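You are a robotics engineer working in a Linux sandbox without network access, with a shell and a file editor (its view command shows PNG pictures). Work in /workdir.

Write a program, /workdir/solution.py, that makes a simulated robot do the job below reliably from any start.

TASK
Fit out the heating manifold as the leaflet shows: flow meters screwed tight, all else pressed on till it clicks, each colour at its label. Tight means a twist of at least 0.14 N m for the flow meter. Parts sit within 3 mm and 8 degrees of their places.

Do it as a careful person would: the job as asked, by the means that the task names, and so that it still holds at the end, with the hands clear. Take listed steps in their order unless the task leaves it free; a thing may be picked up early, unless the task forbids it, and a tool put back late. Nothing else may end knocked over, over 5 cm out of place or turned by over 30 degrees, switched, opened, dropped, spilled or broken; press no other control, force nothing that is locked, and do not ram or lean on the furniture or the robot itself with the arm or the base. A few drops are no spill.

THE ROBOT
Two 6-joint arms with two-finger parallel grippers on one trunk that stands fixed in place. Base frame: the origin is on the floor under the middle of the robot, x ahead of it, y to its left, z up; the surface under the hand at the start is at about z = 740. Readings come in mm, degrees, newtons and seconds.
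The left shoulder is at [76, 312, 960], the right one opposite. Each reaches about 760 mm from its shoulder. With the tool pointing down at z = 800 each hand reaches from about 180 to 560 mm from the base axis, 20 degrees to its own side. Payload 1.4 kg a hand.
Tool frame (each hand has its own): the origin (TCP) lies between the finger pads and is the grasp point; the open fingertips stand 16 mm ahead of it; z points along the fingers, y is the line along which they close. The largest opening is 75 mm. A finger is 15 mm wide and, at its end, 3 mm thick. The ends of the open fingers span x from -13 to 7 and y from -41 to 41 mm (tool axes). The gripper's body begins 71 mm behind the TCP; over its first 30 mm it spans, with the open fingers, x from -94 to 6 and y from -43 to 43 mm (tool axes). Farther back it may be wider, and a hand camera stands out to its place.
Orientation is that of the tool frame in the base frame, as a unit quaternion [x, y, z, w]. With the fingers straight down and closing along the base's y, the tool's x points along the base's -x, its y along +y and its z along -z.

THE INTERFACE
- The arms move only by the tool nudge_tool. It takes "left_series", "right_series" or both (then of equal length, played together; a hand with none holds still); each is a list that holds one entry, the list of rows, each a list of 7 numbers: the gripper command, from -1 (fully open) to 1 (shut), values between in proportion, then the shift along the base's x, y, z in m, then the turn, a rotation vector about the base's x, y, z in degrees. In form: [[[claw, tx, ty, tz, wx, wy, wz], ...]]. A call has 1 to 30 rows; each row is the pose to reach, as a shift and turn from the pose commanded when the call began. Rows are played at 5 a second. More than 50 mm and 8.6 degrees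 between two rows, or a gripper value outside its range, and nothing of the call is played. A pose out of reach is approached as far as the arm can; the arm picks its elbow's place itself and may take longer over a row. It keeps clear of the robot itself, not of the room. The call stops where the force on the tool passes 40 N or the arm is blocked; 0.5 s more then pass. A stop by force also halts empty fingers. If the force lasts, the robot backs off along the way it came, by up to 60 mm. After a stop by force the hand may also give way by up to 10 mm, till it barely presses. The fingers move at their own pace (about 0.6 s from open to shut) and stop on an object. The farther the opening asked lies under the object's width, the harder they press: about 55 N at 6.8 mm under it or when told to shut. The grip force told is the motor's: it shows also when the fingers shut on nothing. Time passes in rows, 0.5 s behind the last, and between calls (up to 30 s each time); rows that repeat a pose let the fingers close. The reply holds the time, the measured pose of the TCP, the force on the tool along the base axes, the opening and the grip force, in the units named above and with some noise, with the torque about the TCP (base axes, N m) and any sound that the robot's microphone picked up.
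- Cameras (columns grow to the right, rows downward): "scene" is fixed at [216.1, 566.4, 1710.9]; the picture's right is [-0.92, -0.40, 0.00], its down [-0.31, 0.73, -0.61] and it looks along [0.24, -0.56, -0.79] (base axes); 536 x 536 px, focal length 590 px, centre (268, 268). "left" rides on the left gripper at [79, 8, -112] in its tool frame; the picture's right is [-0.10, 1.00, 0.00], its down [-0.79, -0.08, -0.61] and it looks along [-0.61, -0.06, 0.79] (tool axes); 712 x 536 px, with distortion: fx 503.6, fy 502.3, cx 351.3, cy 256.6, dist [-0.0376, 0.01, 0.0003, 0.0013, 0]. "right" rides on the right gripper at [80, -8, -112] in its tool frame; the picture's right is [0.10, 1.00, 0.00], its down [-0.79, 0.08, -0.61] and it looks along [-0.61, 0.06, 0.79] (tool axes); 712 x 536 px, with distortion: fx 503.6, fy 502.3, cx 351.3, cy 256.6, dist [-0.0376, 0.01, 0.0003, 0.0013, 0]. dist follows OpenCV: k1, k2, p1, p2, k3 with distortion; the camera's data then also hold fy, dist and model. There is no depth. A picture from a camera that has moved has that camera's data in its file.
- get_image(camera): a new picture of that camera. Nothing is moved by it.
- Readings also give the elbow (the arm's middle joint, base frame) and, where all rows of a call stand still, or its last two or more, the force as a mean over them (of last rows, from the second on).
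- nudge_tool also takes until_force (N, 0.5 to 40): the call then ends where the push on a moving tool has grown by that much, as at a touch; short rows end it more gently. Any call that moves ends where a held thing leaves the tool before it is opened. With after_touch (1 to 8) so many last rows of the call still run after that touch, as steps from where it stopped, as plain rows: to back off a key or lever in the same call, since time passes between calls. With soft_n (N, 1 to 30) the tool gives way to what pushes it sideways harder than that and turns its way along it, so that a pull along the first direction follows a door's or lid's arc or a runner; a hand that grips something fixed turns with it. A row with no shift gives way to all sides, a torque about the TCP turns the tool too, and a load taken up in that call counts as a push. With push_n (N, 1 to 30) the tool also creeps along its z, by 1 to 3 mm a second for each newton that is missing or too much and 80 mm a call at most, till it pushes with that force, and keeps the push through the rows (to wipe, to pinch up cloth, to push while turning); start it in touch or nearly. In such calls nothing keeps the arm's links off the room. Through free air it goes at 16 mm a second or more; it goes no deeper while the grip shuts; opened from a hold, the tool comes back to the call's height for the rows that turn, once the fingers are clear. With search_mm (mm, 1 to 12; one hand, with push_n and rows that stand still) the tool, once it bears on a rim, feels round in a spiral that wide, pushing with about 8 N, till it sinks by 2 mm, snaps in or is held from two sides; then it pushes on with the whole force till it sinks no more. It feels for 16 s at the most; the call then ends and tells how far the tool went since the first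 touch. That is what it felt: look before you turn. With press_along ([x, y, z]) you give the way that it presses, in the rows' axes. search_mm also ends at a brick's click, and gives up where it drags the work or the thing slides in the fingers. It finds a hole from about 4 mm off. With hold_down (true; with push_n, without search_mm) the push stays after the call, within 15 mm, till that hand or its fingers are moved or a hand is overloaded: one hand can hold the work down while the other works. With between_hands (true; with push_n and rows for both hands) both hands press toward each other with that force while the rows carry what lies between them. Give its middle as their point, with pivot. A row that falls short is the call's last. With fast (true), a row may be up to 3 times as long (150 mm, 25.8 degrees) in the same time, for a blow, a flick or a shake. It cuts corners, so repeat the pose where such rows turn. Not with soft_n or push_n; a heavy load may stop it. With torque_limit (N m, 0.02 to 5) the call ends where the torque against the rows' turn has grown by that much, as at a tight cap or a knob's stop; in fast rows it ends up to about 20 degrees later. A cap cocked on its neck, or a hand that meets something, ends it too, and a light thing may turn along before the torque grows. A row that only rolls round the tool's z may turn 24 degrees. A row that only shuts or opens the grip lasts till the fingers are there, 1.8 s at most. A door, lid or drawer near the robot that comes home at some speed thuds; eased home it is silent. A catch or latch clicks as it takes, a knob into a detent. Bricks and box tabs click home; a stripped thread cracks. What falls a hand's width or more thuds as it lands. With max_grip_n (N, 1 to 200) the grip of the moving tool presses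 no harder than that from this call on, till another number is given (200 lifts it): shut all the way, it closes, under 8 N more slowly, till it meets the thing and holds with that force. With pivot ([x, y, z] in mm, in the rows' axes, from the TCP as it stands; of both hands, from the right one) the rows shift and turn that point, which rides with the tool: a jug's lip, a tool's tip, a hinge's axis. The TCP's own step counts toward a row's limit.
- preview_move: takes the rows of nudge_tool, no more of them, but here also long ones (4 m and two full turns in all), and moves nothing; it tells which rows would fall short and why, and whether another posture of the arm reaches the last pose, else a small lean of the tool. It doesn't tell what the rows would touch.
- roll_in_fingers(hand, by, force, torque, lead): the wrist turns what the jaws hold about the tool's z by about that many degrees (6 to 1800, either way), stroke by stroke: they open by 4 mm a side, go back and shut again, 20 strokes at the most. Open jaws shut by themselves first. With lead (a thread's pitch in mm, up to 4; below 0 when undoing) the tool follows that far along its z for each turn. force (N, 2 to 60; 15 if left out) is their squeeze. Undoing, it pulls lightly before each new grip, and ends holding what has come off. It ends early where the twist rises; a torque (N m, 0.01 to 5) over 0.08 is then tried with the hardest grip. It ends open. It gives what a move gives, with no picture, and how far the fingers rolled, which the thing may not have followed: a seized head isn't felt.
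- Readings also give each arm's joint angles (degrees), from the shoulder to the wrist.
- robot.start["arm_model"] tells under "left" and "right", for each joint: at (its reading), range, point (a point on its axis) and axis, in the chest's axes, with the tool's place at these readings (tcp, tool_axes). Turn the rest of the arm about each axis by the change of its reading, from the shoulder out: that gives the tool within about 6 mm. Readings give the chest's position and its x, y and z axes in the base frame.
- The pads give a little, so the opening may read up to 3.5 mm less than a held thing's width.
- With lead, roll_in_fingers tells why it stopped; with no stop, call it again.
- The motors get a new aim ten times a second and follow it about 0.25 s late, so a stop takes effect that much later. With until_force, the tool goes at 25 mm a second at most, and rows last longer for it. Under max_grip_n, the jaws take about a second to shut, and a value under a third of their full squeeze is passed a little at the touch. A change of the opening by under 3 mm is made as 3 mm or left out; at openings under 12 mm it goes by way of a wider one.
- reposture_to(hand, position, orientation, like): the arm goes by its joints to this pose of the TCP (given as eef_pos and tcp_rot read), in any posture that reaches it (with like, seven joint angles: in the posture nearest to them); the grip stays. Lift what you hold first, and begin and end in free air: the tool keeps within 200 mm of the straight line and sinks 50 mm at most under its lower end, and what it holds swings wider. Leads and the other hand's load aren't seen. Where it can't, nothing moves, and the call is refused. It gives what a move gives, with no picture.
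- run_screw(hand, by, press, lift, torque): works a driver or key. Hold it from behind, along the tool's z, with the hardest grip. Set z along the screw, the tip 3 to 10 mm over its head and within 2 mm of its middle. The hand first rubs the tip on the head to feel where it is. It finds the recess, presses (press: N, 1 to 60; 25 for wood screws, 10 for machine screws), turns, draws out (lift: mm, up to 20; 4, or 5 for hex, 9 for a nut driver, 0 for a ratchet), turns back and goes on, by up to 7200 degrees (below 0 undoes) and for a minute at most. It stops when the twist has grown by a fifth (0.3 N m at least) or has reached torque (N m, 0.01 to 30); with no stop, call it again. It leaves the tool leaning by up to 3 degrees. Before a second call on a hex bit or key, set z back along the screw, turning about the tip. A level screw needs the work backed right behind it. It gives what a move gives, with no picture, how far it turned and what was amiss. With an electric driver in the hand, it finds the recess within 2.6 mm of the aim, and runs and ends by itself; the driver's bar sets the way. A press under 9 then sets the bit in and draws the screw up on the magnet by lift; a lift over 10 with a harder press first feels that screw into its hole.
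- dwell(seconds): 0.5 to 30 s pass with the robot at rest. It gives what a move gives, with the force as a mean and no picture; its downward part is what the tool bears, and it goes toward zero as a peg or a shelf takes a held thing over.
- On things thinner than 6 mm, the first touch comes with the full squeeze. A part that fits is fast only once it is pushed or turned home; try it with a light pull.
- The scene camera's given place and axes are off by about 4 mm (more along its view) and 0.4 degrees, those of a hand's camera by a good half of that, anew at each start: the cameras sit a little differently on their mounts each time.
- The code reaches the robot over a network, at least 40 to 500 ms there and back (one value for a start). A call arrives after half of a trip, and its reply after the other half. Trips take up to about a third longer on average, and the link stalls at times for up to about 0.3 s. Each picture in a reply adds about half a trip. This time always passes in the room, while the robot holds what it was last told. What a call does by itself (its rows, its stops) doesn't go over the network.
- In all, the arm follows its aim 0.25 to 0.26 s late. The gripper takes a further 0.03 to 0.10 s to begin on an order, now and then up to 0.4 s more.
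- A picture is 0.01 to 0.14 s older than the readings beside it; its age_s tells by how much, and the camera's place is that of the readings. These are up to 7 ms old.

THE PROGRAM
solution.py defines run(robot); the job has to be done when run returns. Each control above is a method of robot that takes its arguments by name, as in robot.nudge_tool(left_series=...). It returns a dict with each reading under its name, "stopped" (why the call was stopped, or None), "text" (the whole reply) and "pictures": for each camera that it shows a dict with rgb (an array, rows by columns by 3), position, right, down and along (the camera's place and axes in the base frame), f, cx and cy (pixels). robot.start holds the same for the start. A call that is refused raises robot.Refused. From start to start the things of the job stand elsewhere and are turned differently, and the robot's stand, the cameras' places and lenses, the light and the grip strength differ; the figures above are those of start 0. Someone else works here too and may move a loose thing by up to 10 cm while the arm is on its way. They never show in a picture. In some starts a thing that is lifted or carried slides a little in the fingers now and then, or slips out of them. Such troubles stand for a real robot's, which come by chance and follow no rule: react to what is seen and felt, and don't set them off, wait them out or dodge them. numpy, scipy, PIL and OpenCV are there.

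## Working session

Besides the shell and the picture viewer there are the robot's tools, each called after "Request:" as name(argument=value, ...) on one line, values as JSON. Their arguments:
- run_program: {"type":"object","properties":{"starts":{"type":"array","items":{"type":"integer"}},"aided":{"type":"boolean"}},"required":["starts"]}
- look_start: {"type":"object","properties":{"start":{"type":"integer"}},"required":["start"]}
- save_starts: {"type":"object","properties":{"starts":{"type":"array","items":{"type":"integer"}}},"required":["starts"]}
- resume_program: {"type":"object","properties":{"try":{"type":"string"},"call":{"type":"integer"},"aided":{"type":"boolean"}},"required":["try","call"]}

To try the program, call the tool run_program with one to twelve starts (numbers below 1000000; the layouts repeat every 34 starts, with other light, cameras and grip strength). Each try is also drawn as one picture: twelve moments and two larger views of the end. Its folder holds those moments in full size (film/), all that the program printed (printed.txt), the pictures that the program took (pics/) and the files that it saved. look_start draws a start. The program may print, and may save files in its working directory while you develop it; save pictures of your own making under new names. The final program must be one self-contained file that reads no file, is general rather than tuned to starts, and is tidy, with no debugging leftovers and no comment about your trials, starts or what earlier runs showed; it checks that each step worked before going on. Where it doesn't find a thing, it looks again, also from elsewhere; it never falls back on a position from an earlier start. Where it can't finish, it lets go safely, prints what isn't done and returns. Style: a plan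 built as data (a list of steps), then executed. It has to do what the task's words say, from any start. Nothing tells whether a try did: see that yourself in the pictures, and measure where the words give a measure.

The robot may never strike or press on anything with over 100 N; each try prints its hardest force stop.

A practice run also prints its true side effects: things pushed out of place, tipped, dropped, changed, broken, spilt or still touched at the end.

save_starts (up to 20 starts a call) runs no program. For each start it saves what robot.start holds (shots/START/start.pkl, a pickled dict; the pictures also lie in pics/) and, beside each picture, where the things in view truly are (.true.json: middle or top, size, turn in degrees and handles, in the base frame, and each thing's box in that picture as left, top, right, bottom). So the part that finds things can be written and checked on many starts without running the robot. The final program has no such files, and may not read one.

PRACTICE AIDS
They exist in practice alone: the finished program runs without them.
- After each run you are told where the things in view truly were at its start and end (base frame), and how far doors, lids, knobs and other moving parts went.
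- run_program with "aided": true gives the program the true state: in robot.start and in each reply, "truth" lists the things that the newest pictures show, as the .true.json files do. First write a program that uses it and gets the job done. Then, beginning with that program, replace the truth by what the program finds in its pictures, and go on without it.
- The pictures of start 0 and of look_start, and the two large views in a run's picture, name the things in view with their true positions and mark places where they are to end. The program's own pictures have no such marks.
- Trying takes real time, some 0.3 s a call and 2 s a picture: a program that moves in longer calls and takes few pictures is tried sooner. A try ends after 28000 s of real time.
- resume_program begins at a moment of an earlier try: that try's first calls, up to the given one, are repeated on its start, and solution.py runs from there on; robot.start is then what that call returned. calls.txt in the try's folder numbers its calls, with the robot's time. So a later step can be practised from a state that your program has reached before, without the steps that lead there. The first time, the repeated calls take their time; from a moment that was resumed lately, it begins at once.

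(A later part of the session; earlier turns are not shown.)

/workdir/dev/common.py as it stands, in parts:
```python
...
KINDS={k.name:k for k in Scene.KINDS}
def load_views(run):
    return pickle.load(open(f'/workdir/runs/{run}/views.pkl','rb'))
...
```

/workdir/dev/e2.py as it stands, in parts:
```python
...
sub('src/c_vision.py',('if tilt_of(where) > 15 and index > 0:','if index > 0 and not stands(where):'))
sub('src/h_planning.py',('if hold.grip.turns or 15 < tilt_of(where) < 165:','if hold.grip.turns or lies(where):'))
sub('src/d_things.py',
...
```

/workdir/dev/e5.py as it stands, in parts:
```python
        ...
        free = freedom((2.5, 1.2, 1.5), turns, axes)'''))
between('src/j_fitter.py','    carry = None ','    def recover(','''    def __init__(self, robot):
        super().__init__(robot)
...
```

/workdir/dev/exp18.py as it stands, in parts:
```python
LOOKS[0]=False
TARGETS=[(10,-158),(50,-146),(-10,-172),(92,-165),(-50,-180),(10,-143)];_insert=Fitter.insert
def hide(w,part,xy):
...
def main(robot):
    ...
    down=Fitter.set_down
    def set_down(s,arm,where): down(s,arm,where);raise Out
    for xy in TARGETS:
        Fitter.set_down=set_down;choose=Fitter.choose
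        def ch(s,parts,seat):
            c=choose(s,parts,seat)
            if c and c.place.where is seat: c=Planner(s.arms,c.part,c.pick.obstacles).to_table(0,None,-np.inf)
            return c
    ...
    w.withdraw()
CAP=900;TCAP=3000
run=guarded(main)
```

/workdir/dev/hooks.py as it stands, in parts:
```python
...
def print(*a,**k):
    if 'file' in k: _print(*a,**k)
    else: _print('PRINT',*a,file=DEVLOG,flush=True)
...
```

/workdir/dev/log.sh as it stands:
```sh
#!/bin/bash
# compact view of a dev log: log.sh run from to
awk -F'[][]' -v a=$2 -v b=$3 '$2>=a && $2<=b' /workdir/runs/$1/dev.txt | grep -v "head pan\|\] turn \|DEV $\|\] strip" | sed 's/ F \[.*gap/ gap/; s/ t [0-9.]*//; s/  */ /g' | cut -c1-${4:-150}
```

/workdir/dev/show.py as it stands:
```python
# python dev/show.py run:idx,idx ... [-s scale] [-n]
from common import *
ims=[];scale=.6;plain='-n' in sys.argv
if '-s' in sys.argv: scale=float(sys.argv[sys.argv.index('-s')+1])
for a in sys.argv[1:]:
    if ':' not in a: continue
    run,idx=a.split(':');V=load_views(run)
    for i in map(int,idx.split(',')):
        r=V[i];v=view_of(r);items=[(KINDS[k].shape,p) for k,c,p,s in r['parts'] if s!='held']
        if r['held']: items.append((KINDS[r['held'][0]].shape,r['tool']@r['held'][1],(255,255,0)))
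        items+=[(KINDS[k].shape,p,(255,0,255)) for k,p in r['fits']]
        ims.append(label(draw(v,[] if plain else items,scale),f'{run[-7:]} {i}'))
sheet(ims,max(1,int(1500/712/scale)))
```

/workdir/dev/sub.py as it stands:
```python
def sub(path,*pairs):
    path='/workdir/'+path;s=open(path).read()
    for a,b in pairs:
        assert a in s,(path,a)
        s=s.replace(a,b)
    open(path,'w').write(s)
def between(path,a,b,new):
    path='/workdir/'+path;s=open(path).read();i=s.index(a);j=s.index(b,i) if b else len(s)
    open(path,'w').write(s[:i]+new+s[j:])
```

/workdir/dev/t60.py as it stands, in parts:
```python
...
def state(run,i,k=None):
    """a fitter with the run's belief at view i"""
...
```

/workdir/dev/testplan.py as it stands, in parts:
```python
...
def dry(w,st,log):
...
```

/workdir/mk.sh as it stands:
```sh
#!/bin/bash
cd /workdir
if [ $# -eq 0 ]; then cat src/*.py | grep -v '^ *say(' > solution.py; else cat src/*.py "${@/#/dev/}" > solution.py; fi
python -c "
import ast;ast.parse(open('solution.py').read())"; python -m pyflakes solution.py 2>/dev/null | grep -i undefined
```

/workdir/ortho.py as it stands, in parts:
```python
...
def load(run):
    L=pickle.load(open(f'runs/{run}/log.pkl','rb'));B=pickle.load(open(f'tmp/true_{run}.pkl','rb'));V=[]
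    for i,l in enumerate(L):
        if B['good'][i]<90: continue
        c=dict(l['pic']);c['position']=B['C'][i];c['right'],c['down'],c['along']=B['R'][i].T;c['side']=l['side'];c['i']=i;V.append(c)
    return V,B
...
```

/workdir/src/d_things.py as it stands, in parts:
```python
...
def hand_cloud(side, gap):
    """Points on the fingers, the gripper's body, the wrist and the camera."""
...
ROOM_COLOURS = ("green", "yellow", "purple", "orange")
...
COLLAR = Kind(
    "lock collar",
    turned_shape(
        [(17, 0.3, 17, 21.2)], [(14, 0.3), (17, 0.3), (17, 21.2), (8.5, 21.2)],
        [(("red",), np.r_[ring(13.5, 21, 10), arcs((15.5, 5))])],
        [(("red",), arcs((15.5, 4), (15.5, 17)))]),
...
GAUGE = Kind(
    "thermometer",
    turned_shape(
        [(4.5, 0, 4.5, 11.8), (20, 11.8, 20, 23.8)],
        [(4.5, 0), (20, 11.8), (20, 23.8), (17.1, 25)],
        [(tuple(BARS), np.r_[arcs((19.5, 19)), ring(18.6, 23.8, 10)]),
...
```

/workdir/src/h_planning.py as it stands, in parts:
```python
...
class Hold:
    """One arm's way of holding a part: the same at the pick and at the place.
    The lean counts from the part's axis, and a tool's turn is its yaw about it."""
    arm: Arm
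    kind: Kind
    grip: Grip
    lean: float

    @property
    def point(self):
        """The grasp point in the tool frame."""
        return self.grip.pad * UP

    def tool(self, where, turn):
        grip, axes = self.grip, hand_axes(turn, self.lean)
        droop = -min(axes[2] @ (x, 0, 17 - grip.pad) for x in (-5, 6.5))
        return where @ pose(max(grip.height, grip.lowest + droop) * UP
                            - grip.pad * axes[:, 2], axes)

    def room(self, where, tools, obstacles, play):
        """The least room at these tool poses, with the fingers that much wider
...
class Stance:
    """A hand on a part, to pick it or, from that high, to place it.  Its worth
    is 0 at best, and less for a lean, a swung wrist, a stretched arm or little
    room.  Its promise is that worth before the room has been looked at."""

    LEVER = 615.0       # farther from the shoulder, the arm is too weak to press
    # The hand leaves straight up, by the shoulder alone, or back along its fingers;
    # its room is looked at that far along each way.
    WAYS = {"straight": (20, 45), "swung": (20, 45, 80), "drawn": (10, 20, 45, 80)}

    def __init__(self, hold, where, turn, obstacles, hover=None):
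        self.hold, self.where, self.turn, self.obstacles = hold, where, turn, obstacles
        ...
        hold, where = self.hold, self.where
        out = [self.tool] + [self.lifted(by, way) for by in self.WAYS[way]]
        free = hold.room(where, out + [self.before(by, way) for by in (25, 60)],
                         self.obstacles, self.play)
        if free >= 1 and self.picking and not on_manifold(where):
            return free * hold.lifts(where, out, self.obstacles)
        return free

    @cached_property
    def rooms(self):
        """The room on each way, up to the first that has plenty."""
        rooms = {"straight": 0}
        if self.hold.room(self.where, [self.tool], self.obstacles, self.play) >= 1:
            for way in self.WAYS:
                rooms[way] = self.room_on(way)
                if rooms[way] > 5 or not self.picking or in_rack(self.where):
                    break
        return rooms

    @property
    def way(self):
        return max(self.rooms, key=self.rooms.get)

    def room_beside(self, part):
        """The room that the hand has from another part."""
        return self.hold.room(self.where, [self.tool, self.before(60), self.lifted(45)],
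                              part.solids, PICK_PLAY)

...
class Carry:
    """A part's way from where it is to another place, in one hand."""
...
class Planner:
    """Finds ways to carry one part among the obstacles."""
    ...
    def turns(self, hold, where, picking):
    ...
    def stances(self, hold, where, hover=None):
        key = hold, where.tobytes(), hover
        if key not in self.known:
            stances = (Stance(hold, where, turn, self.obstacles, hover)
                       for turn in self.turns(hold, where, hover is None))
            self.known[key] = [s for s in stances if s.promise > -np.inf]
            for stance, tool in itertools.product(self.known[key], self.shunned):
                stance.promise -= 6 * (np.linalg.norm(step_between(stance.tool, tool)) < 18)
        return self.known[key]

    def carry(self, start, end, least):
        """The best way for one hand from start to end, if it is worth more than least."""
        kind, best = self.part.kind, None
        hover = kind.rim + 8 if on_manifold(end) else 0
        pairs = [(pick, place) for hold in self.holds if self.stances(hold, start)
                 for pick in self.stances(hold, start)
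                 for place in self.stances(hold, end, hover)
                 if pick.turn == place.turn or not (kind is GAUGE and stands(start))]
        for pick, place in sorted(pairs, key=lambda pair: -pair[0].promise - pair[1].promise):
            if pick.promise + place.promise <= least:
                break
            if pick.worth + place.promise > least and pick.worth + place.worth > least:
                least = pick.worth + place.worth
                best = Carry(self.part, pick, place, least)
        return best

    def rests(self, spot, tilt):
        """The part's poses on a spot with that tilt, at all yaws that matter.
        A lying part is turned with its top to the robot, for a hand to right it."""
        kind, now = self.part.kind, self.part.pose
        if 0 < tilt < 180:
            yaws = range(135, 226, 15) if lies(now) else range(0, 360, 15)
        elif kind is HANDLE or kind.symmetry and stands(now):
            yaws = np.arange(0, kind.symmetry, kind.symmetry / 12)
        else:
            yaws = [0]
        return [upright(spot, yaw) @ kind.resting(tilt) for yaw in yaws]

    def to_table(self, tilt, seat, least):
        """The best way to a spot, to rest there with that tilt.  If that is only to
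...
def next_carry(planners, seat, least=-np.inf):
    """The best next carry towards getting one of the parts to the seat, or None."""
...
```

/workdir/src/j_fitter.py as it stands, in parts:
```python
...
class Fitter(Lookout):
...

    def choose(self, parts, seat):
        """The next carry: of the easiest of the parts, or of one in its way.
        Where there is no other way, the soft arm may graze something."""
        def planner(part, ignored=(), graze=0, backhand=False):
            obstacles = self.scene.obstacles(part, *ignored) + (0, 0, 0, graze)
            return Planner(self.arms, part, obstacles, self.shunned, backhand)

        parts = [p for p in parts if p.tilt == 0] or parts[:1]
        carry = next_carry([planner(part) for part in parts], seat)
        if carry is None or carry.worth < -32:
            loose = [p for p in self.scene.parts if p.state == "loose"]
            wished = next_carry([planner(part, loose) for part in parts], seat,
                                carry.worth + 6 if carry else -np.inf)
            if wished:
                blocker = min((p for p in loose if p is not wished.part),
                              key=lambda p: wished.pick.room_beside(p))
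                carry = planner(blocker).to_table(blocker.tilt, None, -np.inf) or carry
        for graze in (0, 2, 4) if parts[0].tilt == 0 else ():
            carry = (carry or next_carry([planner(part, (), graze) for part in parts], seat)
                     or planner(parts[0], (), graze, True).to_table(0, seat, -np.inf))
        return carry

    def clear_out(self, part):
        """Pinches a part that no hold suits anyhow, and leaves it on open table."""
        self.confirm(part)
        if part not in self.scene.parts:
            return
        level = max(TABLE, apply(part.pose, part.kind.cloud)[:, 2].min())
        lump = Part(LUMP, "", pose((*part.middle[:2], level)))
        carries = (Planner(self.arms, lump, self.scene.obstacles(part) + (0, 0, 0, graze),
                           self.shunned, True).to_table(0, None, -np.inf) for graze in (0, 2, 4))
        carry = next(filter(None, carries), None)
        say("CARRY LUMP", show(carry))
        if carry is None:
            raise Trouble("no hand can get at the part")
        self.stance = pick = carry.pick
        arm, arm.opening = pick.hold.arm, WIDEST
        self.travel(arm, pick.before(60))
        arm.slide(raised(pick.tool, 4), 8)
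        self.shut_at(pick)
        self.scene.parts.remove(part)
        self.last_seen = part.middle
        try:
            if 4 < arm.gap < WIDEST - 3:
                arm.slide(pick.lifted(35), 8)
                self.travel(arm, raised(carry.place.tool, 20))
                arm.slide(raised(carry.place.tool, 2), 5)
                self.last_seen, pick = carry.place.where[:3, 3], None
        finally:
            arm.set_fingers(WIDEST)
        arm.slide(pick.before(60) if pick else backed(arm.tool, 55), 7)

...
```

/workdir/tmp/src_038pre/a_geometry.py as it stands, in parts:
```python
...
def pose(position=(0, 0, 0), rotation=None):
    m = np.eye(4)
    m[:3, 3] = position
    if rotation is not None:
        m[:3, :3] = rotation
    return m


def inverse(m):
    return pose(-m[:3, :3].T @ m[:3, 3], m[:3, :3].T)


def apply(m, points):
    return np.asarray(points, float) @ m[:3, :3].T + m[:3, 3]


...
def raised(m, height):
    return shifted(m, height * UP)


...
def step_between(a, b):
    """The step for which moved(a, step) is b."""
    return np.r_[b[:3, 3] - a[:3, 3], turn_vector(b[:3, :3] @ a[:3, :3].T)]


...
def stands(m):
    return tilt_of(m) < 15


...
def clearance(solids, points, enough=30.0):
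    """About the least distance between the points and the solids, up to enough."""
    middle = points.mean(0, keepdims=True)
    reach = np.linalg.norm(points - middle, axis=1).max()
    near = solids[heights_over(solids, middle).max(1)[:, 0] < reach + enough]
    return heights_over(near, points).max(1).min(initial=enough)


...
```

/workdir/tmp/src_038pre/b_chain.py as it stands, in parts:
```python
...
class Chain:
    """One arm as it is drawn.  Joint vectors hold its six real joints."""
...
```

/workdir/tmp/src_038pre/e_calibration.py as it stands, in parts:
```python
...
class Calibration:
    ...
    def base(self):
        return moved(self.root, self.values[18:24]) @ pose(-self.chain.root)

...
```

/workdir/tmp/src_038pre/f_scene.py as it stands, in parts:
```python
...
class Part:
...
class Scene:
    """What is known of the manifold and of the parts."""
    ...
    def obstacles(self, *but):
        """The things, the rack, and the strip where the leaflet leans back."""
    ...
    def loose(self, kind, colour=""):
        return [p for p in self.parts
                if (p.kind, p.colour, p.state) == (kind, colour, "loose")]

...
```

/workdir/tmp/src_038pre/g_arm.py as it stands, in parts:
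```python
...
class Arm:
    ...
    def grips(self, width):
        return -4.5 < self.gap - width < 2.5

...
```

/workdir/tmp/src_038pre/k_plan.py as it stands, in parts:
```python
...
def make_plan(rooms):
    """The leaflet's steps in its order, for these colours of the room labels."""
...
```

Request:
resume_program(try="037_start270", call=579)

```text
start 270: the program ran to its end; ended at 2092 s after 252 calls; force stops 0; side effects: none; picture: runs/038_start270/film.png
truly, at the start (base frame, mm): flow meter middle [454.0, 226.0, 777.0], turned -88.0 degrees; flow meter middle [516.0, 229.0, 777.0], turned -88.0 degrees; flow meter middle [578.0, 232.0, 777.0], turned -88.0 degrees; flow meter middle [640.0, 234.0, 777.0], turned -88.0 degrees; lock collar middle [391.0, -210.0, 750.0], turned -75.0 degrees; lock collar middle [434.0, -322.0, 750.0], turned -83.0 degrees; lock collar middle [520.0, -298.0, 750.0], turned -86.0 degrees; lock collar middle [643.0, -329.0, 750.0], turned -50.0 degrees; valve head middle [562.0, -359.0, 766.0], turned -93.0 degrees; valve head middle [307.0, -333.0, 766.0], turned -70.0 degrees; valve head middle [721.0, -383.0, 766.0], turned -128.0 degrees; valve head middle [464.0, -402.0, 766.0], turned -118.0 degrees; pipe thermometer middle [451.0, 286.0, 759.0], turned -88.0 degrees; pipe thermometer middle [513.0, 289.0, 759.0], turned -88.0 degrees; wing handle middle [378.0, -368.0, 752.0], turned -69.0 degrees; wing handle middle [453.0, -479.0, 752.0], turned -94.0 degrees
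truly, at the end (base frame, mm): flow meter middle [485.0, -160.0, 834.0], turned -152.0 degrees; flow meter middle [485.0, -50.0, 834.0], turned -137.0 degrees; flow meter middle [485.0, 5.0, 834.0], turned -110.0 degrees; flow meter middle [485.0, -105.0, 834.0], turned -131.0 degrees; lock collar middle [485.0, 5.0, 824.0], turned -45.0 degrees; lock collar middle [485.0, -50.0, 824.0], turned -14.0 degrees; lock collar middle [485.0, -105.0, 824.0], turned 12.0 degrees; lock collar middle [601.0, -238.0, 750.0], turned -50.0 degrees; valve head middle [562.0, -352.0, 766.0], turned -99.0 degrees; valve head middle [307.0, -333.0, 766.0], turned -70.0 degrees; valve head middle [721.0, -383.0, 766.0], turned -128.0 degrees; valve head middle [464.0, -402.0, 766.0], turned -118.0 degrees; pipe thermometer middle [451.0, 286.0, 759.0], turned -88.0 degrees; pipe thermometer middle [513.0, 289.0, 759.0], turned -88.0 degrees; wing handle middle [378.0, -368.0, 752.0], turned -69.0 degrees; wing handle middle [453.0, -479.0, 752.0], turned -94.0 degrees
```

```bash
cd /workdir/dev; ./log.sh 038_start270 0 300 200 | grep -v "^\[[0-9]*\] view" | head -60
```

```text
[76] TROUBLE known [('lock collar', array([ 66.0, -161.0, 741.0]))]
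[76] CARRY press on the lock collar at circuit 4 lock collar [ 66.0 -161.0 741.0] t0 r g33/13 lean -22 -98>45 drawn w -22.0 to [-225.0 20.0] t0
[80] pick 24 lock collar None None 
[80] TROUBLE press on the lock collar at circuit 4 the part is not where it was
[89] CARRY press on the lock collar at circuit 4 lock collar [ 66.0 -161.0 740.0] t0 r g33/13 lean -22 -98>45 drawn w -21.9 to [-225.0 20.0] t0
[93] pick 28 lock collar None None 
[95] pick 29 lock collar None None 
[103] at [ 0.9 3.5 -17.0 -0.2 -0.4 1.0] gap 46.8 grip 0.0
[103] shut [ 0.9 3.5 -17.0 -0.2 -0.4 1.0] gap 46.8 grip 0.0
[112] TROUBLE press on the lock collar at circuit 4 the fingers do not get hold of the part
[112] CARRY press on the lock collar at circuit 4 lock collar [ 66.0 -161.0 740.0] t0 r g33/13 lean -22 -98>45 drawn w -27.5 to [-225.0 20.0] t0
[116] pick 32 lock collar None None 
[118] pick 33 lock collar None None 
[126] at [ -3.7 7.2 -18.2 -0.5 0.5 1.5] gap 46.8 grip 0.4
[126] shut [ -3.7 7.2 -18.2 -0.5 0.5 1.5] gap 46.8 grip 0.4
[135] TROUBLE press on the lock collar at circuit 4 the fingers do not get hold of the part
[135] CARRY press on the lock collar at circuit 4 lock collar [ 66.0 -161.0 740.0] t0 r g33/13 lean -22 -98>45 drawn w -33.6 to [-225.0 20.0] t0
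[139] pick 36 lock collar None None 
[141] pick 37 lock collar None None 
[149] at [ -0.9 4.5 -16.9 -0.0 0.3 0.3] gap 46.8 grip 0.3
[149] shut [ -0.9 4.5 -16.9 -0.0 0.3 0.3] gap 46.8 grip 0.3
[158] TROUBLE press on the lock collar at circuit 4 the fingers do not get hold of the part
[158] CARRY press on the lock collar at circuit 4 lock collar [ 66.0 -161.0 740.0] t0 r g33/13 lean -22 -98>45 drawn w -40.5 to [-225.0 20.0] t0
[162] pick 40 lock collar None None 
[164] pick 41 lock collar None None 
[172] at [ -0.2 4.8 -17.8 -0.5 -0.4 0.9] gap 46.8 grip 0.3
[172] shut [ -0.2 4.8 -17.8 -0.5 -0.4 0.9] gap 46.8 grip 0.3
[181] TROUBLE press on the lock collar at circuit 4 the fingers do not get hold of the part
[181] CARRY press on the lock collar at circuit 4 lock collar [ 67.0 -161.0 740.0] t0 r g33/13 lean -22 -98>45 drawn w -46.0 to [-225.0 20.0] t0
[185] pick 44 lock collar None None 
[187] pick 45 lock collar None None 
[195] at [ -0.9 5.3 -16.6 -0.0 0.0 0.5] gap 46.8 grip 0.0
[195] shut [ -0.9 5.3 -16.6 -0.0 0.0 0.5] gap 46.8 grip 0.0
[204] TROUBLE press on the lock collar at circuit 4 the fingers do not get hold of the part
[204] CARRY press on the lock collar at circuit 4 lock collar [ 66.0 -161.0 741.0] t0 r g33/13 lean -22 -98>45 drawn w -51.8 to [-225.0 20.0] t0
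[208] pick 48 lock collar None None 
[210] pick 49 lock collar None None 
[218] at [ -2.3 5.7 -16.8 -0.1 -0.0 0.6] gap 46.8 grip 0.0
[218] shut [ -2.3 5.7 -16.8 -0.1 -0.0 0.6] gap 46.8 grip 0.0
[227] TROUBLE press on the lock collar at circuit 4 the fingers do not get hold of the part
[227] CARRY press on the lock collar at circuit 4 lock collar [ 66.0 -160.0 740.0] t0 r g33/13 lean -22 -98>45 drawn w -59.5 to [-225.0 20.0] t0
[231] pick 52 lock collar None None 
[233] pick 53 lock collar None None 
[241] at [ -0.9 5.4 -18.2 -0.6 0.1 0.9] gap 46.8 grip 0.2
[241] shut [ -0.9 5.4 -18.2 -0.6 0.1 0.9] gap 46.8 grip 0.2
[250] TROUBLE press on the lock collar at circuit 4 the fingers do not get hold of the part
[250] TROUBLE gave up trying to press on the lock collar at circuit 4
[252] real time 1742.05 cpu 1039.63
```

```bash
cd /workdir/dev; grep "\] at " ../runs/038_start270/dev.txt | cut -c1-150 | head -3; python show.py 038_start270:24,28,29,33 -s 0.9; python - <<'E'
from common import *
P=pickle.load(open('/workdir/runs/038_start270/plays.pkl','rb'));V=load_views('038_start270');v=V[29];ch=Chain('right')
pp=[q for q in P if q['side']=='right' and q['call']<v['call']][-1];base=v['tool']@inverse(ch.tool(pp['links']))
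sc=Scene();sc.parts=[Part(KINDS[k],c,p,s) for k,c,p,s in v['parts']]
for p in P:
    if 89<=p['call']<=104:
        T=base@ch.tool(p['links']);C=apply(T,hand_cloud('right',47))
        near=sorted((round(clearance(q.solids,C),1),str(q)) for q in sc.parts)[:2]
        print(p['call'],p['who'],T[:3,3].round(1),'q',p['q'].round(),'lag',(p['q']-p['aims'][-1]).round(1),p['F'],near,round(clearance(sc.manifold.solids,C),1),C[:,2].min().round())
E
```

```text
[103] at [  0.9   3.5 -17.0  -0.2  -0.4   1.0] F [ 1.4 -2.7 12.4] T [-133   61    5] gap 46.8 grip 0.0 t 1552.3
[126] at [ -3.7   7.2 -18.2  -0.5   0.5   1.5] F [-4.1 -2.2  8.8] T [-87  47  15] gap 46.8 grip 0.4 t 1637.7
[149] at [ -0.9   4.5 -16.9  -0.0   0.3   0.3] F [-4.5 -3.4 10.0] T [-97  45  16] gap 46.8 grip 0.3 t 1723.2
90 follow [  63.50 -188.90  816.80] q [-8.00 71.00 37.00 70.00 68.00 93.00] lag [-0.30 -1.70  1.70 -1.40  0.60 -0.40] [-4.0, 0.2, 0.7] [(np.float64(30.0), 'air vent'), (np.float64(30.0), 'blue thermometer')] 1.3 799.0
93 follow [  60.10 -174.30  782.80] q [-6.00 73.00 41.00 65.00 67.00 94.00] lag [-0.30 -1.30  0.30  0.80  0.80 -0.50] [-2.6, -0.2, 0.4] [(np.float64(4.0), 'green valve head'), (np.float64(4.5), 'lock collar')] -0.1 765.0
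95 follow [  64.10 -167.10  777.80] q [-5.00 73.00 41.00 64.00 67.00 96.00] lag [-0.50 -2.40 -0.60  3.10  0.30 -0.30] [-6.9, -0.4, 6.3] [(np.float64(-0.1), 'green valve head'), (np.float64(5.5), 'lock collar')] -4.2 760.0
96 settle [  64.70 -167.50  777.50] q [-5.00 74.00 40.00 64.00 67.00 96.00] lag [-0.50 -2.20 -1.00  2.70  1.40 -0.10] [1.0, -2.7, 6.7] [(np.float64(-0.3), 'green valve head'), (np.float64(6.0), 'lock collar')] -4.0 760.0
97 settle [  63.90 -167.20  777.40] q [-5.00 73.00 41.00 64.00 67.00 96.00] lag [-0.50 -2.50 -0.40  2.40  2.00  0.10] [-5.9, -0.9, 6.3] [(np.float64(-0.1), 'green valve head'), (np.float64(5.2), 'lock collar')] -4.2 759.0
98 settle [  64.10 -167.40  777.40] q [-5.00 74.00 40.00 64.00 67.00 96.00] lag [-0.60 -2.20 -1.00  3.30  2.00 -0.00] [-5.1, -1.4, 6.5] [(np.float64(-0.4), 'green valve head'), (np.float64(5.4), 'lock collar')] -4.0 759.0
99 settle [  64.50 -167.30  777.70] q [-5.00 74.00 40.00 64.00 67.00 96.00] lag [-0.60 -2.30 -0.80  2.60  2.00 -0.00] [1.5, -2.6, 8.9] [(np.float64(-0.3), 'green valve head'), (np.float64(5.9), 'lock collar')] -4.0 760.0
100 settle [  64.40 -167.30  777.80] q [-5.00 73.00 41.00 64.00 67.00 96.00] lag [-0.60 -2.60 -0.20  2.30  2.10 -0.00] [-4.6, -2.3, 6.1] [(np.float64(-0.3), 'green valve head'), (np.float64(5.8), 'lock collar')] -4.1 760.0
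101 lower [  64.60 -167.20  777.90] q [-5.00 73.00 41.00 64.00 67.00 96.00] lag [-0.60 -3.70 -0.40  2.40  2.10  0.10] [0.2, -2.5, 9.3] [(np.float64(-0.2), 'green valve head'), (np.float64(6.0), 'lock collar')] -4.2 760.0
102 lower [  64.80 -167.20  778.10] q [-5.00 73.00 41.00 63.00 67.00 96.00] lag [-0.60 -4.10  0.30  1.80  2.10  0.10] [1.4, -2.7, 12.4] [(np.float64(-0.2), 'green valve head'), (np.float64(6.3), 'lock collar')] -4.2 760.0
103 set_fingers [  64.80 -167.20  778.10] q [-5.00 73.00 41.00 63.00 67.00 96.00] lag [-0.60 -4.10  0.30  1.80  2.10  0.10] [1.8, -3.2, 12.4] [(np.float64(-0.2), 'green valve head'), (np.float64(6.3), 'lock collar')] -4.2 760.0
104 follow [  65.70 -186.90  818.80] q [-8.00 71.00 36.00 71.00 67.00 93.00] lag [ 0.20  1.30  1.00 -0.80  0.50  0.60] [-1.0, 0.6, -1.0] [(np.float64(30.0), 'air vent'), (np.float64(30.0), 'blue thermometer')] -0.7 801.0
```

View /workdir/tmp/a.png

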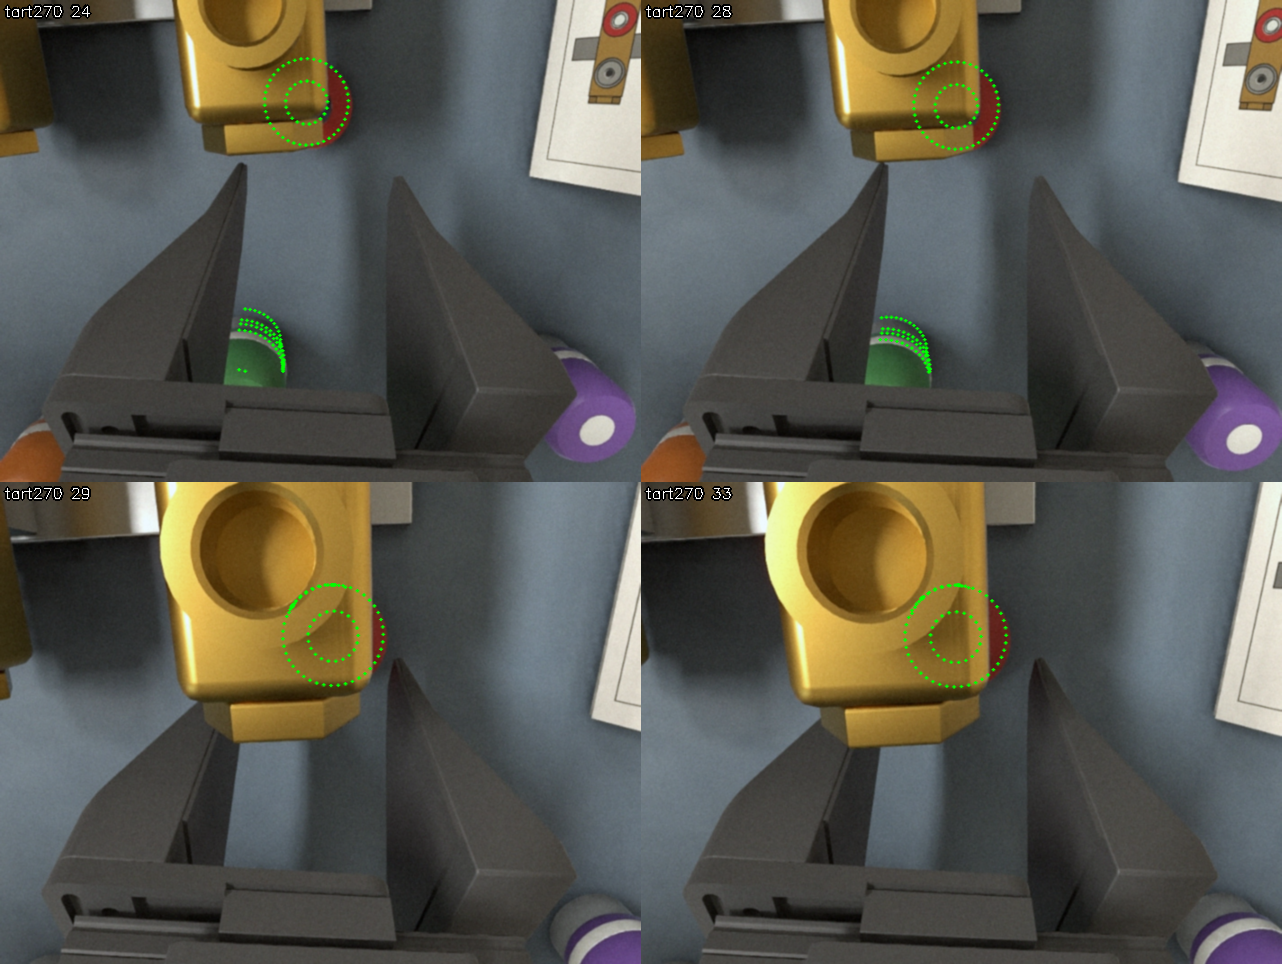

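```bash
cd /workdir/dev; export OMP_NUM_THREADS=1 OPENBLAS_NUM_THREADS=1; cat > t64.py <<'E'
from t60 import *
w=state('038_start270',24);p=w.scene.loose(COLLAR)[0]
print([(str(q),q.pose[:2,3].round()) for q in w.scene.parts if q.state=='loose' and q.pose[1,3]<0])
h=Hold(w.right,COLLAR,COLLAR.grips[0],-22)
for turn in (262.5,):
  for g in (0,2,4):
    s=Stance(h,p.pose,turn,w.scene.obstacles(p)+(0,0,0,g));print(turn,g,s.promise,s.rooms,s.tool[:3,3])
  for by in (0,4,8,12,17,25):
    C=apply(raised(s.tool,by),hand_cloud('right',47));print(by,sorted((round(float(clearance(q.solids,C)),1),str(q)) for q in w.scene.parts)[:2],clearance(w.scene.manifold.solids,C))
E
python t64.py
```

```text
left base [-519.61   81.31   -0.89] [ 0.07 -0.55  0.25] [-519.61   81.31   -0.89]
right base [-517.67   76.21   -2.91] [-0.32 -0.56 -0.11] [-517.67   76.21   -2.91]
[('yellow valve head', array([-229.00, -255.00])), ('red wing handle', array([-157.00, -291.00])), ('lock collar', array([  66.00, -161.00])), ('orange valve head', array([ -72.00, -324.00])), ('blue wing handle', array([ -81.00, -401.00])), ('green valve head', array([  27.00, -280.00])), ('purple valve head', array([ 184.00, -306.00]))]
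262.5 0 -11.683675538978907 {'straight': 0} [  65.38 -163.83  761.18]
262.5 2 -11.683675538978907 {'straight': 0} [  65.38 -163.83  761.18]
262.5 4 -11.683675538978907 {'straight': np.float64(-3.277294455243293), 'swung': np.float64(-2.7951264525165413), 'drawn': np.float64(2.2414536660168096)} [  65.38 -163.83  761.18]
0 [(-1.1, 'green valve head'), (6.6, 'lock collar')] -0.27611236560278485
4 [(-1.1, 'green valve head'), (6.6, 'lock collar')] -2.263370397177397
8 [(-1.1, 'green valve head'), (6.6, 'lock collar')] -3.934678416532705
12 [(-1.1, 'green valve head'), (6.6, 'lock collar')] -3.934678416532705
17 [(0.8, 'green valve head'), (6.6, 'lock collar')] -5.605986435887985
25 [(6.8, 'lock collar'), (6.9, 'green valve head')] -8.586802983400617
```

```bash
cd /workdir/dev; export OMP_NUM_THREADS=1 OPENBLAS_NUM_THREADS=1; python - <<'E'
from sub import *
between('src/j_fitter.py','    def choose(self','    def clear_out','''    def choose(self, parts, seat):
        """The next carry.  Where there is no other way for a standing part, it
        is taken backhand, and at last the soft arm may graze something."""
        standing = [part for part in parts if part.tilt == 0]
        if not standing:
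            return self.best_carry(parts[:1], seat, False, 0)
        carries = (self.best_carry(standing, seat, backhand, graze)
                   for backhand, graze in ((False, 0), (True, 0), (True, 2), (True, 4)))
        return next(filter(None, carries), None)

    def best_carry(self, parts, seat, backhand, graze):
        """The carry of the easiest of the parts, or of one that is in its way."""
        def planner(part, ignored=()):
            obstacles = self.scene.obstacles(part, *ignored) + (0, 0, 0, graze)
            return Planner(self.arms, part, obstacles, self.shunned, backhand)

        carry = next_carry([planner(part) for part in parts], seat)
        if carry is None or carry.worth < -32:
            loose = [p for p in self.scene.parts if p.state == "loose"]
            wished = next_carry([planner(part, loose) for part in parts], seat,
                                carry.worth + 6 if carry else -np.inf)
            if wished:
                blocker = min((p for p in loose if p is not wished.part),
                              key=lambda p: wished.pick.room_beside(p))
                carry = planner(blocker).to_table(blocker.tilt, None, -np.inf) or carry
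        return carry

''')
sub('src/h_planning.py',
('''    @property
    def worth(self):
        free = self.rooms[self.way]
        return self.promise + 2 * min(free - 6, 0) if free >= 1 else -np.inf
''','''    @cached_property
    def worth(self):
        free = self.rooms[self.way]
        self.promise += 2 * min(free - 6, 0) if free >= 1 else -np.inf
        return self.promise
'''),
('''room.  Its promise is that worth before the room has been looked at."""''','''room.  Its promise is the most that it can be worth, by what is known so far."""'''),
('''            stances = (Stance(hold, where, turn, self.obstacles, hover)
                       for turn in self.turns(hold, where, hover is None))
            self.known[key] = [s for s in stances if s.promise > -np.inf]
            for stance, tool in itertools.product(self.known[key], self.shunned):
                stance.promise -= 6 * (np.linalg.norm(step_between(stance.tool, tool)) < 18)
        return self.known[key]
''','''            self.known[key] = [Stance(hold, where, turn, self.obstacles, hover)
                               for turn in self.turns(hold, where, hover is None)]
            for stance, tool in itertools.product(self.known[key], self.shunned):
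                stance.promise -= 6 * (np.linalg.norm(step_between(stance.tool, tool)) < 18)
        return [stance for stance in self.known[key] if stance.promise > -np.inf]
'''))
between('src/h_planning.py','        pairs = [(pick, place) for hold','    def rests(self','''        pairs = [(pick.promise + place.promise, pick, place) for hold in self.holds
                 if (hold.lean >= 10 or not hover) and self.stances(hold, start)
                 for pick, place in itertools.product(self.stances(hold, start),
                                                      self.stances(hold, end, hover))
                 if pick.turn == place.turn or not (kind is GAUGE and stands(start))]
        for promise, pick, place in sorted(pairs, key=lambda pair: -pair[0]):
            if promise <= least:
                break
            if pick.worth + place.promise > least and pick.worth + place.worth > least:
                least = pick.worth + place.worth
                best = Carry(self.part, pick, place, least)
        return best

''')
E
grep -n "promise" ../src/j_fitter.py; cat > t64.py <<'E'
from t60 import *
w=state('038_start270',24);st=make_plan(ROOM_COLOURS)[7]
import cProfile,pstats
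pr=cProfile.Profile();pr.enable()
dry(w,st,print)
pr.disable();pstats.Stats(pr).sort_stats('cumtime').print_stats(22)
E
python t64.py 2>&1 | cut -c1-150 | grep -v "^$" | head -42
```

```text
218:            best = max(stances, key=lambda stance: stance.promise)
219:            if best.promise > -20 and best.worth > -22:
left base [-519.61   81.31   -0.89] [ 0.07 -0.55  0.25] [-519.61   81.31   -0.89]
right base [-517.67   76.21   -2.91] [-0.32 -0.56 -0.11] [-517.67   76.21   -2.91]
   green valve head [  27.00 -280.00  741.00] t0 r g42/38 lean 14 -8>45 w -3.5 to [-185.00   70.00] t0 19s 
   lock collar [  66.00 -161.00  741.00] t0 r g33/13 lean -34 -105>75 drawn w -19.0 to [-225.00  -90.00] t0 14s 
   lock collar [-225.00  -90.00  740.00] t0 r g33/13 lean 10 38>15 w -3.0 to [-50.00 -82.50] t0 2s 
         15783035 function calls (15734018 primitive calls) in 34.167 seconds
   Ordered by: cumulative time
   List reduced from 307 to 22 due to restriction <22>
   ncalls  tottime  percall  cumtime  percall filename:lineno(function)
        1    0.001    0.001   34.167   34.167 /workdir/dev/testplan.py:18(dry)
2219/1419    0.000    0.000   31.783    0.022 {built-in method builtins.next}
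        3    0.000    0.000   31.783   10.594 /workdir/src/j_fitter.py:94(choose)
        8    0.000    0.000   31.782    3.973 /workdir/src/j_fitter.py:100(<genexpr>)
        5    0.015    0.003   31.782    6.356 /workdir/src/j_fitter.py:104(best_carry)
      130    0.188    0.001   31.673    0.244 /workdir/src/h_planning.py:272(carry)
        8    0.003    0.000   26.954    3.369 /workdir/src/h_planning.py:328(next_carry)
    10784    0.152    0.000   25.445    0.002 /workdir/src/h_planning.py:263(stances)
    48280    0.477    0.000   25.065    0.001 /workdir/src/h_planning.py:151(__init__)
        8    0.005    0.001   18.334    2.292 /workdir/src/h_planning.py:301(to_table)
    55633    0.406    0.000   15.394    0.000 /workdir/src/b_chain.py:81(slack)
   118925    4.999    0.000   11.381    0.000 /workdir/src/b_chain.py:21(forward)
    61356    0.418    0.000    9.301    0.000 /workdir/src/b_chain.py:74(body_room)
86003/66979    0.034    0.000    7.272    0.000 {built-in method builtins.max}
   870018    4.485    0.000    6.766    0.000 /workdir/src/a_geometry.py:28(spin)
       10    0.000    0.000    6.416    0.642 /workdir/src/h_planning.py:315(<genexpr>)
       10    0.004    0.000    6.416    0.642 /workdir/src/h_planning.py:314(<genexpr>)
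    59656    0.197    0.000    6.088    0.000 /workdir/src/g_arm.py:48(links_for)
    62997    0.056    0.000    6.025    0.000 /workdir/src/b_chain.py:31(tool)
     4234    0.021    0.000    5.860    0.001 /workdir/src/h_planning.py:213(worth)
     4234    0.011    0.000    5.811    0.001 /workdir/src/h_planning.py:193(rooms)
```

```bash
cd /workdir/dev; python - <<'E'
from sub import *
sub('dev/exp18.py',("def set_down(s,arm,where): down(s,arm,where);raise Out","def set_down(s,arm,where):\n        k=arm.held.kind;down(s,arm,where)\n        if k is COLLAR: raise Out"),("CAP=900;TCAP=3000","CAP=700;TCAP=2100"),("[(10,-158),(50,-146),(-10,-172),(92,-165),(-50,-180),(10,-143)]","[(10,-158),(50,-148),(-10,-172),(-50,-180),(10,-143)]"))
E
cd ..; ./mk.sh hooks.py exp18.py
```

```text
(no output)
```

Request:
resume_program(try="037_start270", call=579)

```text
start 270: the program ran to its end; ended at 2691 s after 486 calls; force stops 0; side effects: none; picture: runs/039_start270/film.png
truly, at the start (base frame, mm): flow meter middle [454.0, 226.0, 777.0], turned -88.0 degrees; flow meter middle [516.0, 229.0, 777.0], turned -88.0 degrees; flow meter middle [578.0, 232.0, 777.0], turned -88.0 degrees; flow meter middle [640.0, 234.0, 777.0], turned -88.0 degrees; lock collar middle [391.0, -210.0, 750.0], turned -75.0 degrees; lock collar middle [434.0, -322.0, 750.0], turned -83.0 degrees; lock collar middle [520.0, -298.0, 750.0], turned -86.0 degrees; lock collar middle [643.0, -329.0, 750.0], turned -50.0 degrees; valve head middle [562.0, -359.0, 766.0], turned -93.0 degrees; valve head middle [307.0, -333.0, 766.0], turned -70.0 degrees; valve head middle [721.0, -383.0, 766.0], turned -128.0 degrees; valve head middle [464.0, -402.0, 766.0], turned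 -118.0 degrees; pipe thermometer middle [451.0, 286.0, 759.0], turned -88.0 degrees; pipe thermometer middle [513.0, 289.0, 759.0], turned -88.0 degrees; wing handle middle [378.0, -368.0, 752.0], turned -69.0 degrees; wing handle middle [453.0, -479.0, 752.0], turned -94.0 degrees
truly, at the end (base frame, mm): flow meter middle [485.0, -160.0, 834.0], turned -152.0 degrees; flow meter middle [485.0, -50.0, 834.0], turned -137.0 degrees; flow meter middle [485.0, 5.0, 834.0], turned -110.0 degrees; flow meter middle [485.0, -105.0, 834.0], turned -131.0 degrees; lock collar middle [485.0, 5.0, 824.0], turned -45.0 degrees; lock collar middle [485.0, -50.0, 824.0], turned -14.0 degrees; lock collar middle [485.0, -105.0, 824.0], turned 12.0 degrees; lock collar middle [485.0, -160.0, 824.0], turned -37.0 degrees; valve head middle [348.0, -8.0, 766.0], turned -40.0 degrees; valve head middle [307.0, -333.0, 766.0], turned -70.0 degrees; valve head middle [721.0, -383.0, 766.0], turned -128.0 degrees; valve head middle [464.0, -402.0, 766.0], turned -118.0 degrees; pipe thermometer middle [451.0, 286.0, 759.0], turned -88.0 degrees; pipe thermometer middle [513.0, 289.0, 759.0], turned -88.0 degrees; wing handle middle [378.0, -368.0, 752.0], turned -69.0 degrees; wing handle middle [453.0, -479.0, 752.0], turned -94.0 degrees
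```

```bash
cd /workdir/dev; ./log.sh 039_start270 76 500 170 | grep -v "^\[[0-9]*\] \(view\|held\|down\|over\|landed\|slid\|at \)" | sed 's/press on the lock collar at circuit 4//; s/lock collar/co/' | head -70
```

```text
[76] TROUBLE known [('co', array([ 66.0, -161.0, 740.0]))]
[76] CARRY  green valve head [ 26.0 -281.0 741.0] t0 r g42/38 lean 14 -8>45 w -3.5 to [-185.0 70.0] t0
[79] pick 24 green valve head [ 0.7 -0.6 0.5 0.0 0.0 0.0] 0.94 
[81] pick 25 green valve head [-0.6 -0.6 -0.0 0.0 0.0 0.0] 1.11 
[84] shut [-3.5 1.4 -1.3 -0.2 0.3 0.1] gap 40.8 grip 60.5
[94] CARRY  co [ 66.0 -161.0 740.0] t0 r g33/13 lean -34 -105>75 drawn w -19.8 to [-225.0 -90.0] t0
[98] pick 28 co [-0.3 -2.2 -0.6 0.0 0.0 0.0] 0.73 
[100] pick 29 co [ 0.7 -0.2 -0.1 0.0 0.0 0.0] 0.78 
[105] shut [ 0.7 -1.1 0.2 -0.6 -0.2 0.4] gap 33.0 grip 60.1
[117] DONE fetched
[117] CARRY HIDE co [-228.0 -91.0 740.0] t0 r g33/17 lean -34 68>-90 w 0.0 to [ 10.0 -158.0] t0 drawn
[120] pick 32 co [-0.5 -0.1 2.0 0.0 0.0 0.0] 1.21 
[122] pick 33 co [0.6 0.1 0.3 0.0 0.0 0.0] 1.47 
[127] shut [-0.3 0.8 0.6 -0.6 0.2 -0.1] gap 32.7 grip 60.1
[139] shut [ 1.6 -1.6 -0.5 -0.8 -0.3 0.2] gap 32.7 grip 60.0
[153] CARRY  co [ 8.0 -156.0 740.0] t0 r g33/17 lean 34 -0>23 w -21.9 to [-150.0 -90.0] t0
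[156] pick 37 co None None 
[156] TROUBLE  the part is not where it was
[165] CARRY  co [ 8.0 -156.0 741.0] t0 r g33/17 lean 38 -8>23 w -21.0 to [-150.0 -90.0] t0
[168] pick 41 co None None 
[170] pick 42 co None None 
[174] shut [-5.4 -0.4 -2.2 -0.0 0.7 -0.2] gap 32.7 grip 60.2
[184] DONE fetched
[184] CARRY HIDE co [-145.0 -88.0 740.0] t0 r g33/17 lean -38 105>-98 swung w 0.0 to [ 50.0 -148.0] t0 drawn
[188] pick 45 co [-2.0 -2.4 0.5 0.0 0.0 0.0] 1.11 
[190] pick 46 co [-0.7 0.5 0.0 0.0 0.0 0.0] 1.33 
[195] shut [-0.2 0.3 0.6 0.3 -0.0 0.4] gap 32.1 grip 59.3
[204] shut [ 0.7 0.1 0.6 -0.6 -0.3 0.1] gap 32.1 grip 60.3
[216] CARRY  None
[219] CARRY LUMP None
[219] TROUBLE  no hand can get at the part
[219] CARRY  None
[222] CARRY LUMP None
[222] TROUBLE  no hand can get at the part
[222] CARRY  None
[225] CARRY LUMP None
[225] TROUBLE  no hand can get at the part
[225] CARRY  None
[228] CARRY LUMP None
[228] TROUBLE  no hand can get at the part
[228] CARRY  None
[231] CARRY LUMP lump [ 49.0 -148.0 740.0] t0 r g61/10 lean -34 -105>-67 drawn w -17.1 to [-185.0 -30.0] t0
[240] shut [-1.0 -0.9 -2.0 -0.8 0.1 0.3] gap 33.0 grip 22.9
[253] CARRY  co [-185.0 -28.0 741.0] t0 r g33/13 lean 10 38>53 w -2.7 to [-185.0 170.0] t0
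[256] pick 56 co [0.1 0.6 0.3 0.0 0.0 0.0] 1.27 
[258] pick 57 co [-0.6 0.6 -0.0 0.0 0.0 0.0] 1.43 
[262] shut [ 0.3 -0.6 -0.9 -0.0 -0.1 -0.0] gap 32.7 grip 59.9
[272] DONE fetched
[272] CARRY HIDE co [-186.0 169.0 740.0] t0 r g33/13 lean -26 142>-83 w 0.0 to [ -10.0 -172.0] t0 drawn
[275] pick 60 co [-2.7 -0.7 1.0 0.0 0.0 0.0] 1.29 
[277] pick 61 co [ 1.2 -1.1 0.3 0.0 0.0 0.0] 1.45 
[281] shut [-0.2 1.5 -0.6 0.1 -0.1 -0.3] gap 32.7 grip 60.0
[292] shut [ 0.3 -1.2 -1.6 -0.6 0.3 0.2] gap 32.7 grip 60.1
[306] CARRY  co [ -9.0 -171.0 740.0] t0 r g33/13 lean -26 -83>53 drawn w -19.8 to [-225.0 -90.0] t0
[309] pick 65 co [-0.4 -0.7 0.9 0.0 0.0 0.0] 1.25 
[309] TROUBLE  the part has to be taken in another way
[309] CARRY  co [ -10.0 -172.0 741.0] t0 r g33/13 lean -22 -83>45 drawn w -25.7 to [-225.0 -90.0] t0
[312] pick 66 co [-0.4 -0.3 0.1 0.0 0.0 0.0] 1.26 
[312] TROUBLE  the part has to be taken in another way
[312] CARRY  co [ -10.0 -172.0 741.0] t0 r g33/13 lean -30 -83>68 drawn w -33.4 to [-225.0 -90.0] t0
[315] pick 67 co [ 0.0 -0.2 -0.2 0.0 0.0 0.0] 1.28 
[317] pick 68 co [ 1.1 -0.6 -0.4 0.0 0.0 0.0] 1.44 
[324] shut [ 1.1 -0.8 -0.1 0.0 -0.2 -0.1] gap 32.7 grip 59.8
[329] >> stopped in row 18 (right hand): the held thing left the tool; the commanded pose is now the measured one
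[330] TROUBLE  the right arm was stopped: stopped in row 18 (right hand): the held thing left the tool; the commanded pose is now the
[337] CARRY  co [-223.0 -95.0 740.0] t0 r g33/13 lean 10 30>53 w -2.7 to [-185.0 170.0] t0
[340] pick 72 co [ 0.0 -0.3 0.4 0.0 0.0 0.0] 1.27 
[342] pick 73 co [-0.1 0.1 -0.0 0.0 0.0 0.0] 1.46 
[346] shut [ 0.8 -0.3 -0.9 0.0 0.2 0.1] gap 32.7 grip 59.7
[356] DONE fetched
```

```bash
cd /workdir/dev; ./log.sh 039_start270 356 500 170 | grep -v "^\[[0-9]*\] \(view\|held\|down\|over\|landed\|slid\|at \)" | sed 's/press on the lock collar at circuit 4//; s/lock collar/co/' | head -40; python t62.py 039; ./log.sh 039_start270 324 331; python - <<'E'
from common import *
np.set_printoptions(precision=0)
P=pickle.load(open('/workdir/runs/039_start270/plays.pkl','rb'));V=load_views('039_start270');v=V[69];ch=Chain('right')
pp=[q for q in P if q['side']=='right' and q['call']<v['call']][-1];base=v['tool']@inverse(ch.tool(pp['links']))
for p in P:
    if p['call'] in (86,87,88,328,329) and len(p['path'])>9: print(p['call'],[tuple((base@ch.tool(l))[:3,3].round().astype(int).tolist()) for l in p['path']])
E
```

```text
[356] DONE fetched
[356] CARRY HIDE co [-186.0 170.0 740.0] t0 r g33/13 lean -26 142>-98 w 0.0 to [ -50.0 -180.0] t0 drawn
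[359] pick 76 co [-2.1 -1.0 1.2 0.0 0.0 0.0] 1.31 
[361] pick 77 co [ 1.8 -1.5 -0.4 0.0 0.0 0.0] 1.45 
[365] shut [ 0.2 2.1 1.3 0.2 -0.0 -0.2] gap 33.0 grip 60.4
[375] shut [0.7 0.8 1.2 0.3 0.4 0.1] gap 33.0 grip 59.5
[389] CARRY  co [ -51.0 -180.0 741.0] t0 r g33/13 lean -22 -98>-53 drawn w -13.1 to [-185.0 -30.0] t0
[392] pick 81 co [ 1.1 -2.1 -0.0 0.0 0.0 0.0] 0.93 
[394] pick 82 co [ 0.1 0.3 -0.3 0.0 0.0 0.0] 0.93 
[397] shut [ 0.6 0.3 -1.4 -0.2 -0.1 0.2] gap 32.7 grip 59.9
[404] >> the right forearm leant on something, up to 7 N
[405] >> the right forearm leant on something, up to 7 N
[407] DONE fetched
[407] CARRY HIDE co [-181.0 -29.0 740.0] t0 r g33/17 lean 34 30>7 w 0.0 to [ 10.0 -143.0] t0 straight
[411] pick 85 co [-0.3 3.5 0.8 0.0 0.0 0.0] 1.19 
[413] pick 86 co [ 0.4 -0.9 -0.3 0.0 0.0 0.0] 1.41 
[418] shut [-1.6 -0.1 -0.6 0.3 0.0 -0.3] gap 32.7 grip 59.5
[431] shut [ 0.7 -2.0 -1.9 -0.1 0.5 -0.0] gap 32.7 grip 60.4
[445] CARRY  co [ 8.0 -144.0 741.0] t0 r g33/13 lean 38 -0>15 w -19.4 to [-50.0 -82.5] t0
[448] pick 90 co None None 
[448] TROUBLE  the part is not where it was
[457] CARRY  co [ 8.0 -143.0 740.0] t0 r g33/17 lean 34 7>15 w -20.4 to [-50.0 -82.5] t0
[460] pick 94 co None None 
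[462] pick 95 co None None 
[466] shut [-4.3 4.2 -0.8 0.1 0.5 0.8] gap 32.7 grip 59.7
[481] >> heard: snap
[481] pushed 25 [-0.1 -1.9 0.9 -0.1 0.0 0.1] gap 32.7 grip 60.2 None
[484] DONE 
[486] real time 1608.67 cpu 492.09
039 270 327 r lock collar follow row 18 30 from [  -5. -205.  809.] at [-223.  -85.  779.] to [-223.  -87.  780.] land [-224.  -95.  751.] (0, 10)
[324] shut [ 1.1 -0.8 -0.1 0.0 -0.2 -0.1] gap 32.7 grip 59.8
[326] held 69 [-0.1 1.1 0.7 -0.3 -0.7 0.0] 0.88 53 tilt 0.81 
[329] >> stopped in row 18 (right hand): the held thing left the tool; the commanded pose is now the measured one
[330] TROUBLE press on the lock collar at circuit 4 the right arm was stopped: stopped in row 18 (right hand): the held thing left the tool; the comma
87 [(21, -283, 825), (21, -283, 841), (21, -283, 857), (21, -283, 873), (9, -249, 900), (-16, -218, 923), (-20, -188, 923), (-27, -159, 923), (-51, -134, 947), (-60, -107, 948), (-70, -81, 948), (-82, -56, 948), (-96, -32, 948), (-111, -9, 948), (-123, 16, 919), (-139, 39, 888), (-160, 56, 870), (-185, 70, 868), (-185, 70, 852), (-185, 70, 836), (-185, 70, 820), (-185, 70, 804)]
```

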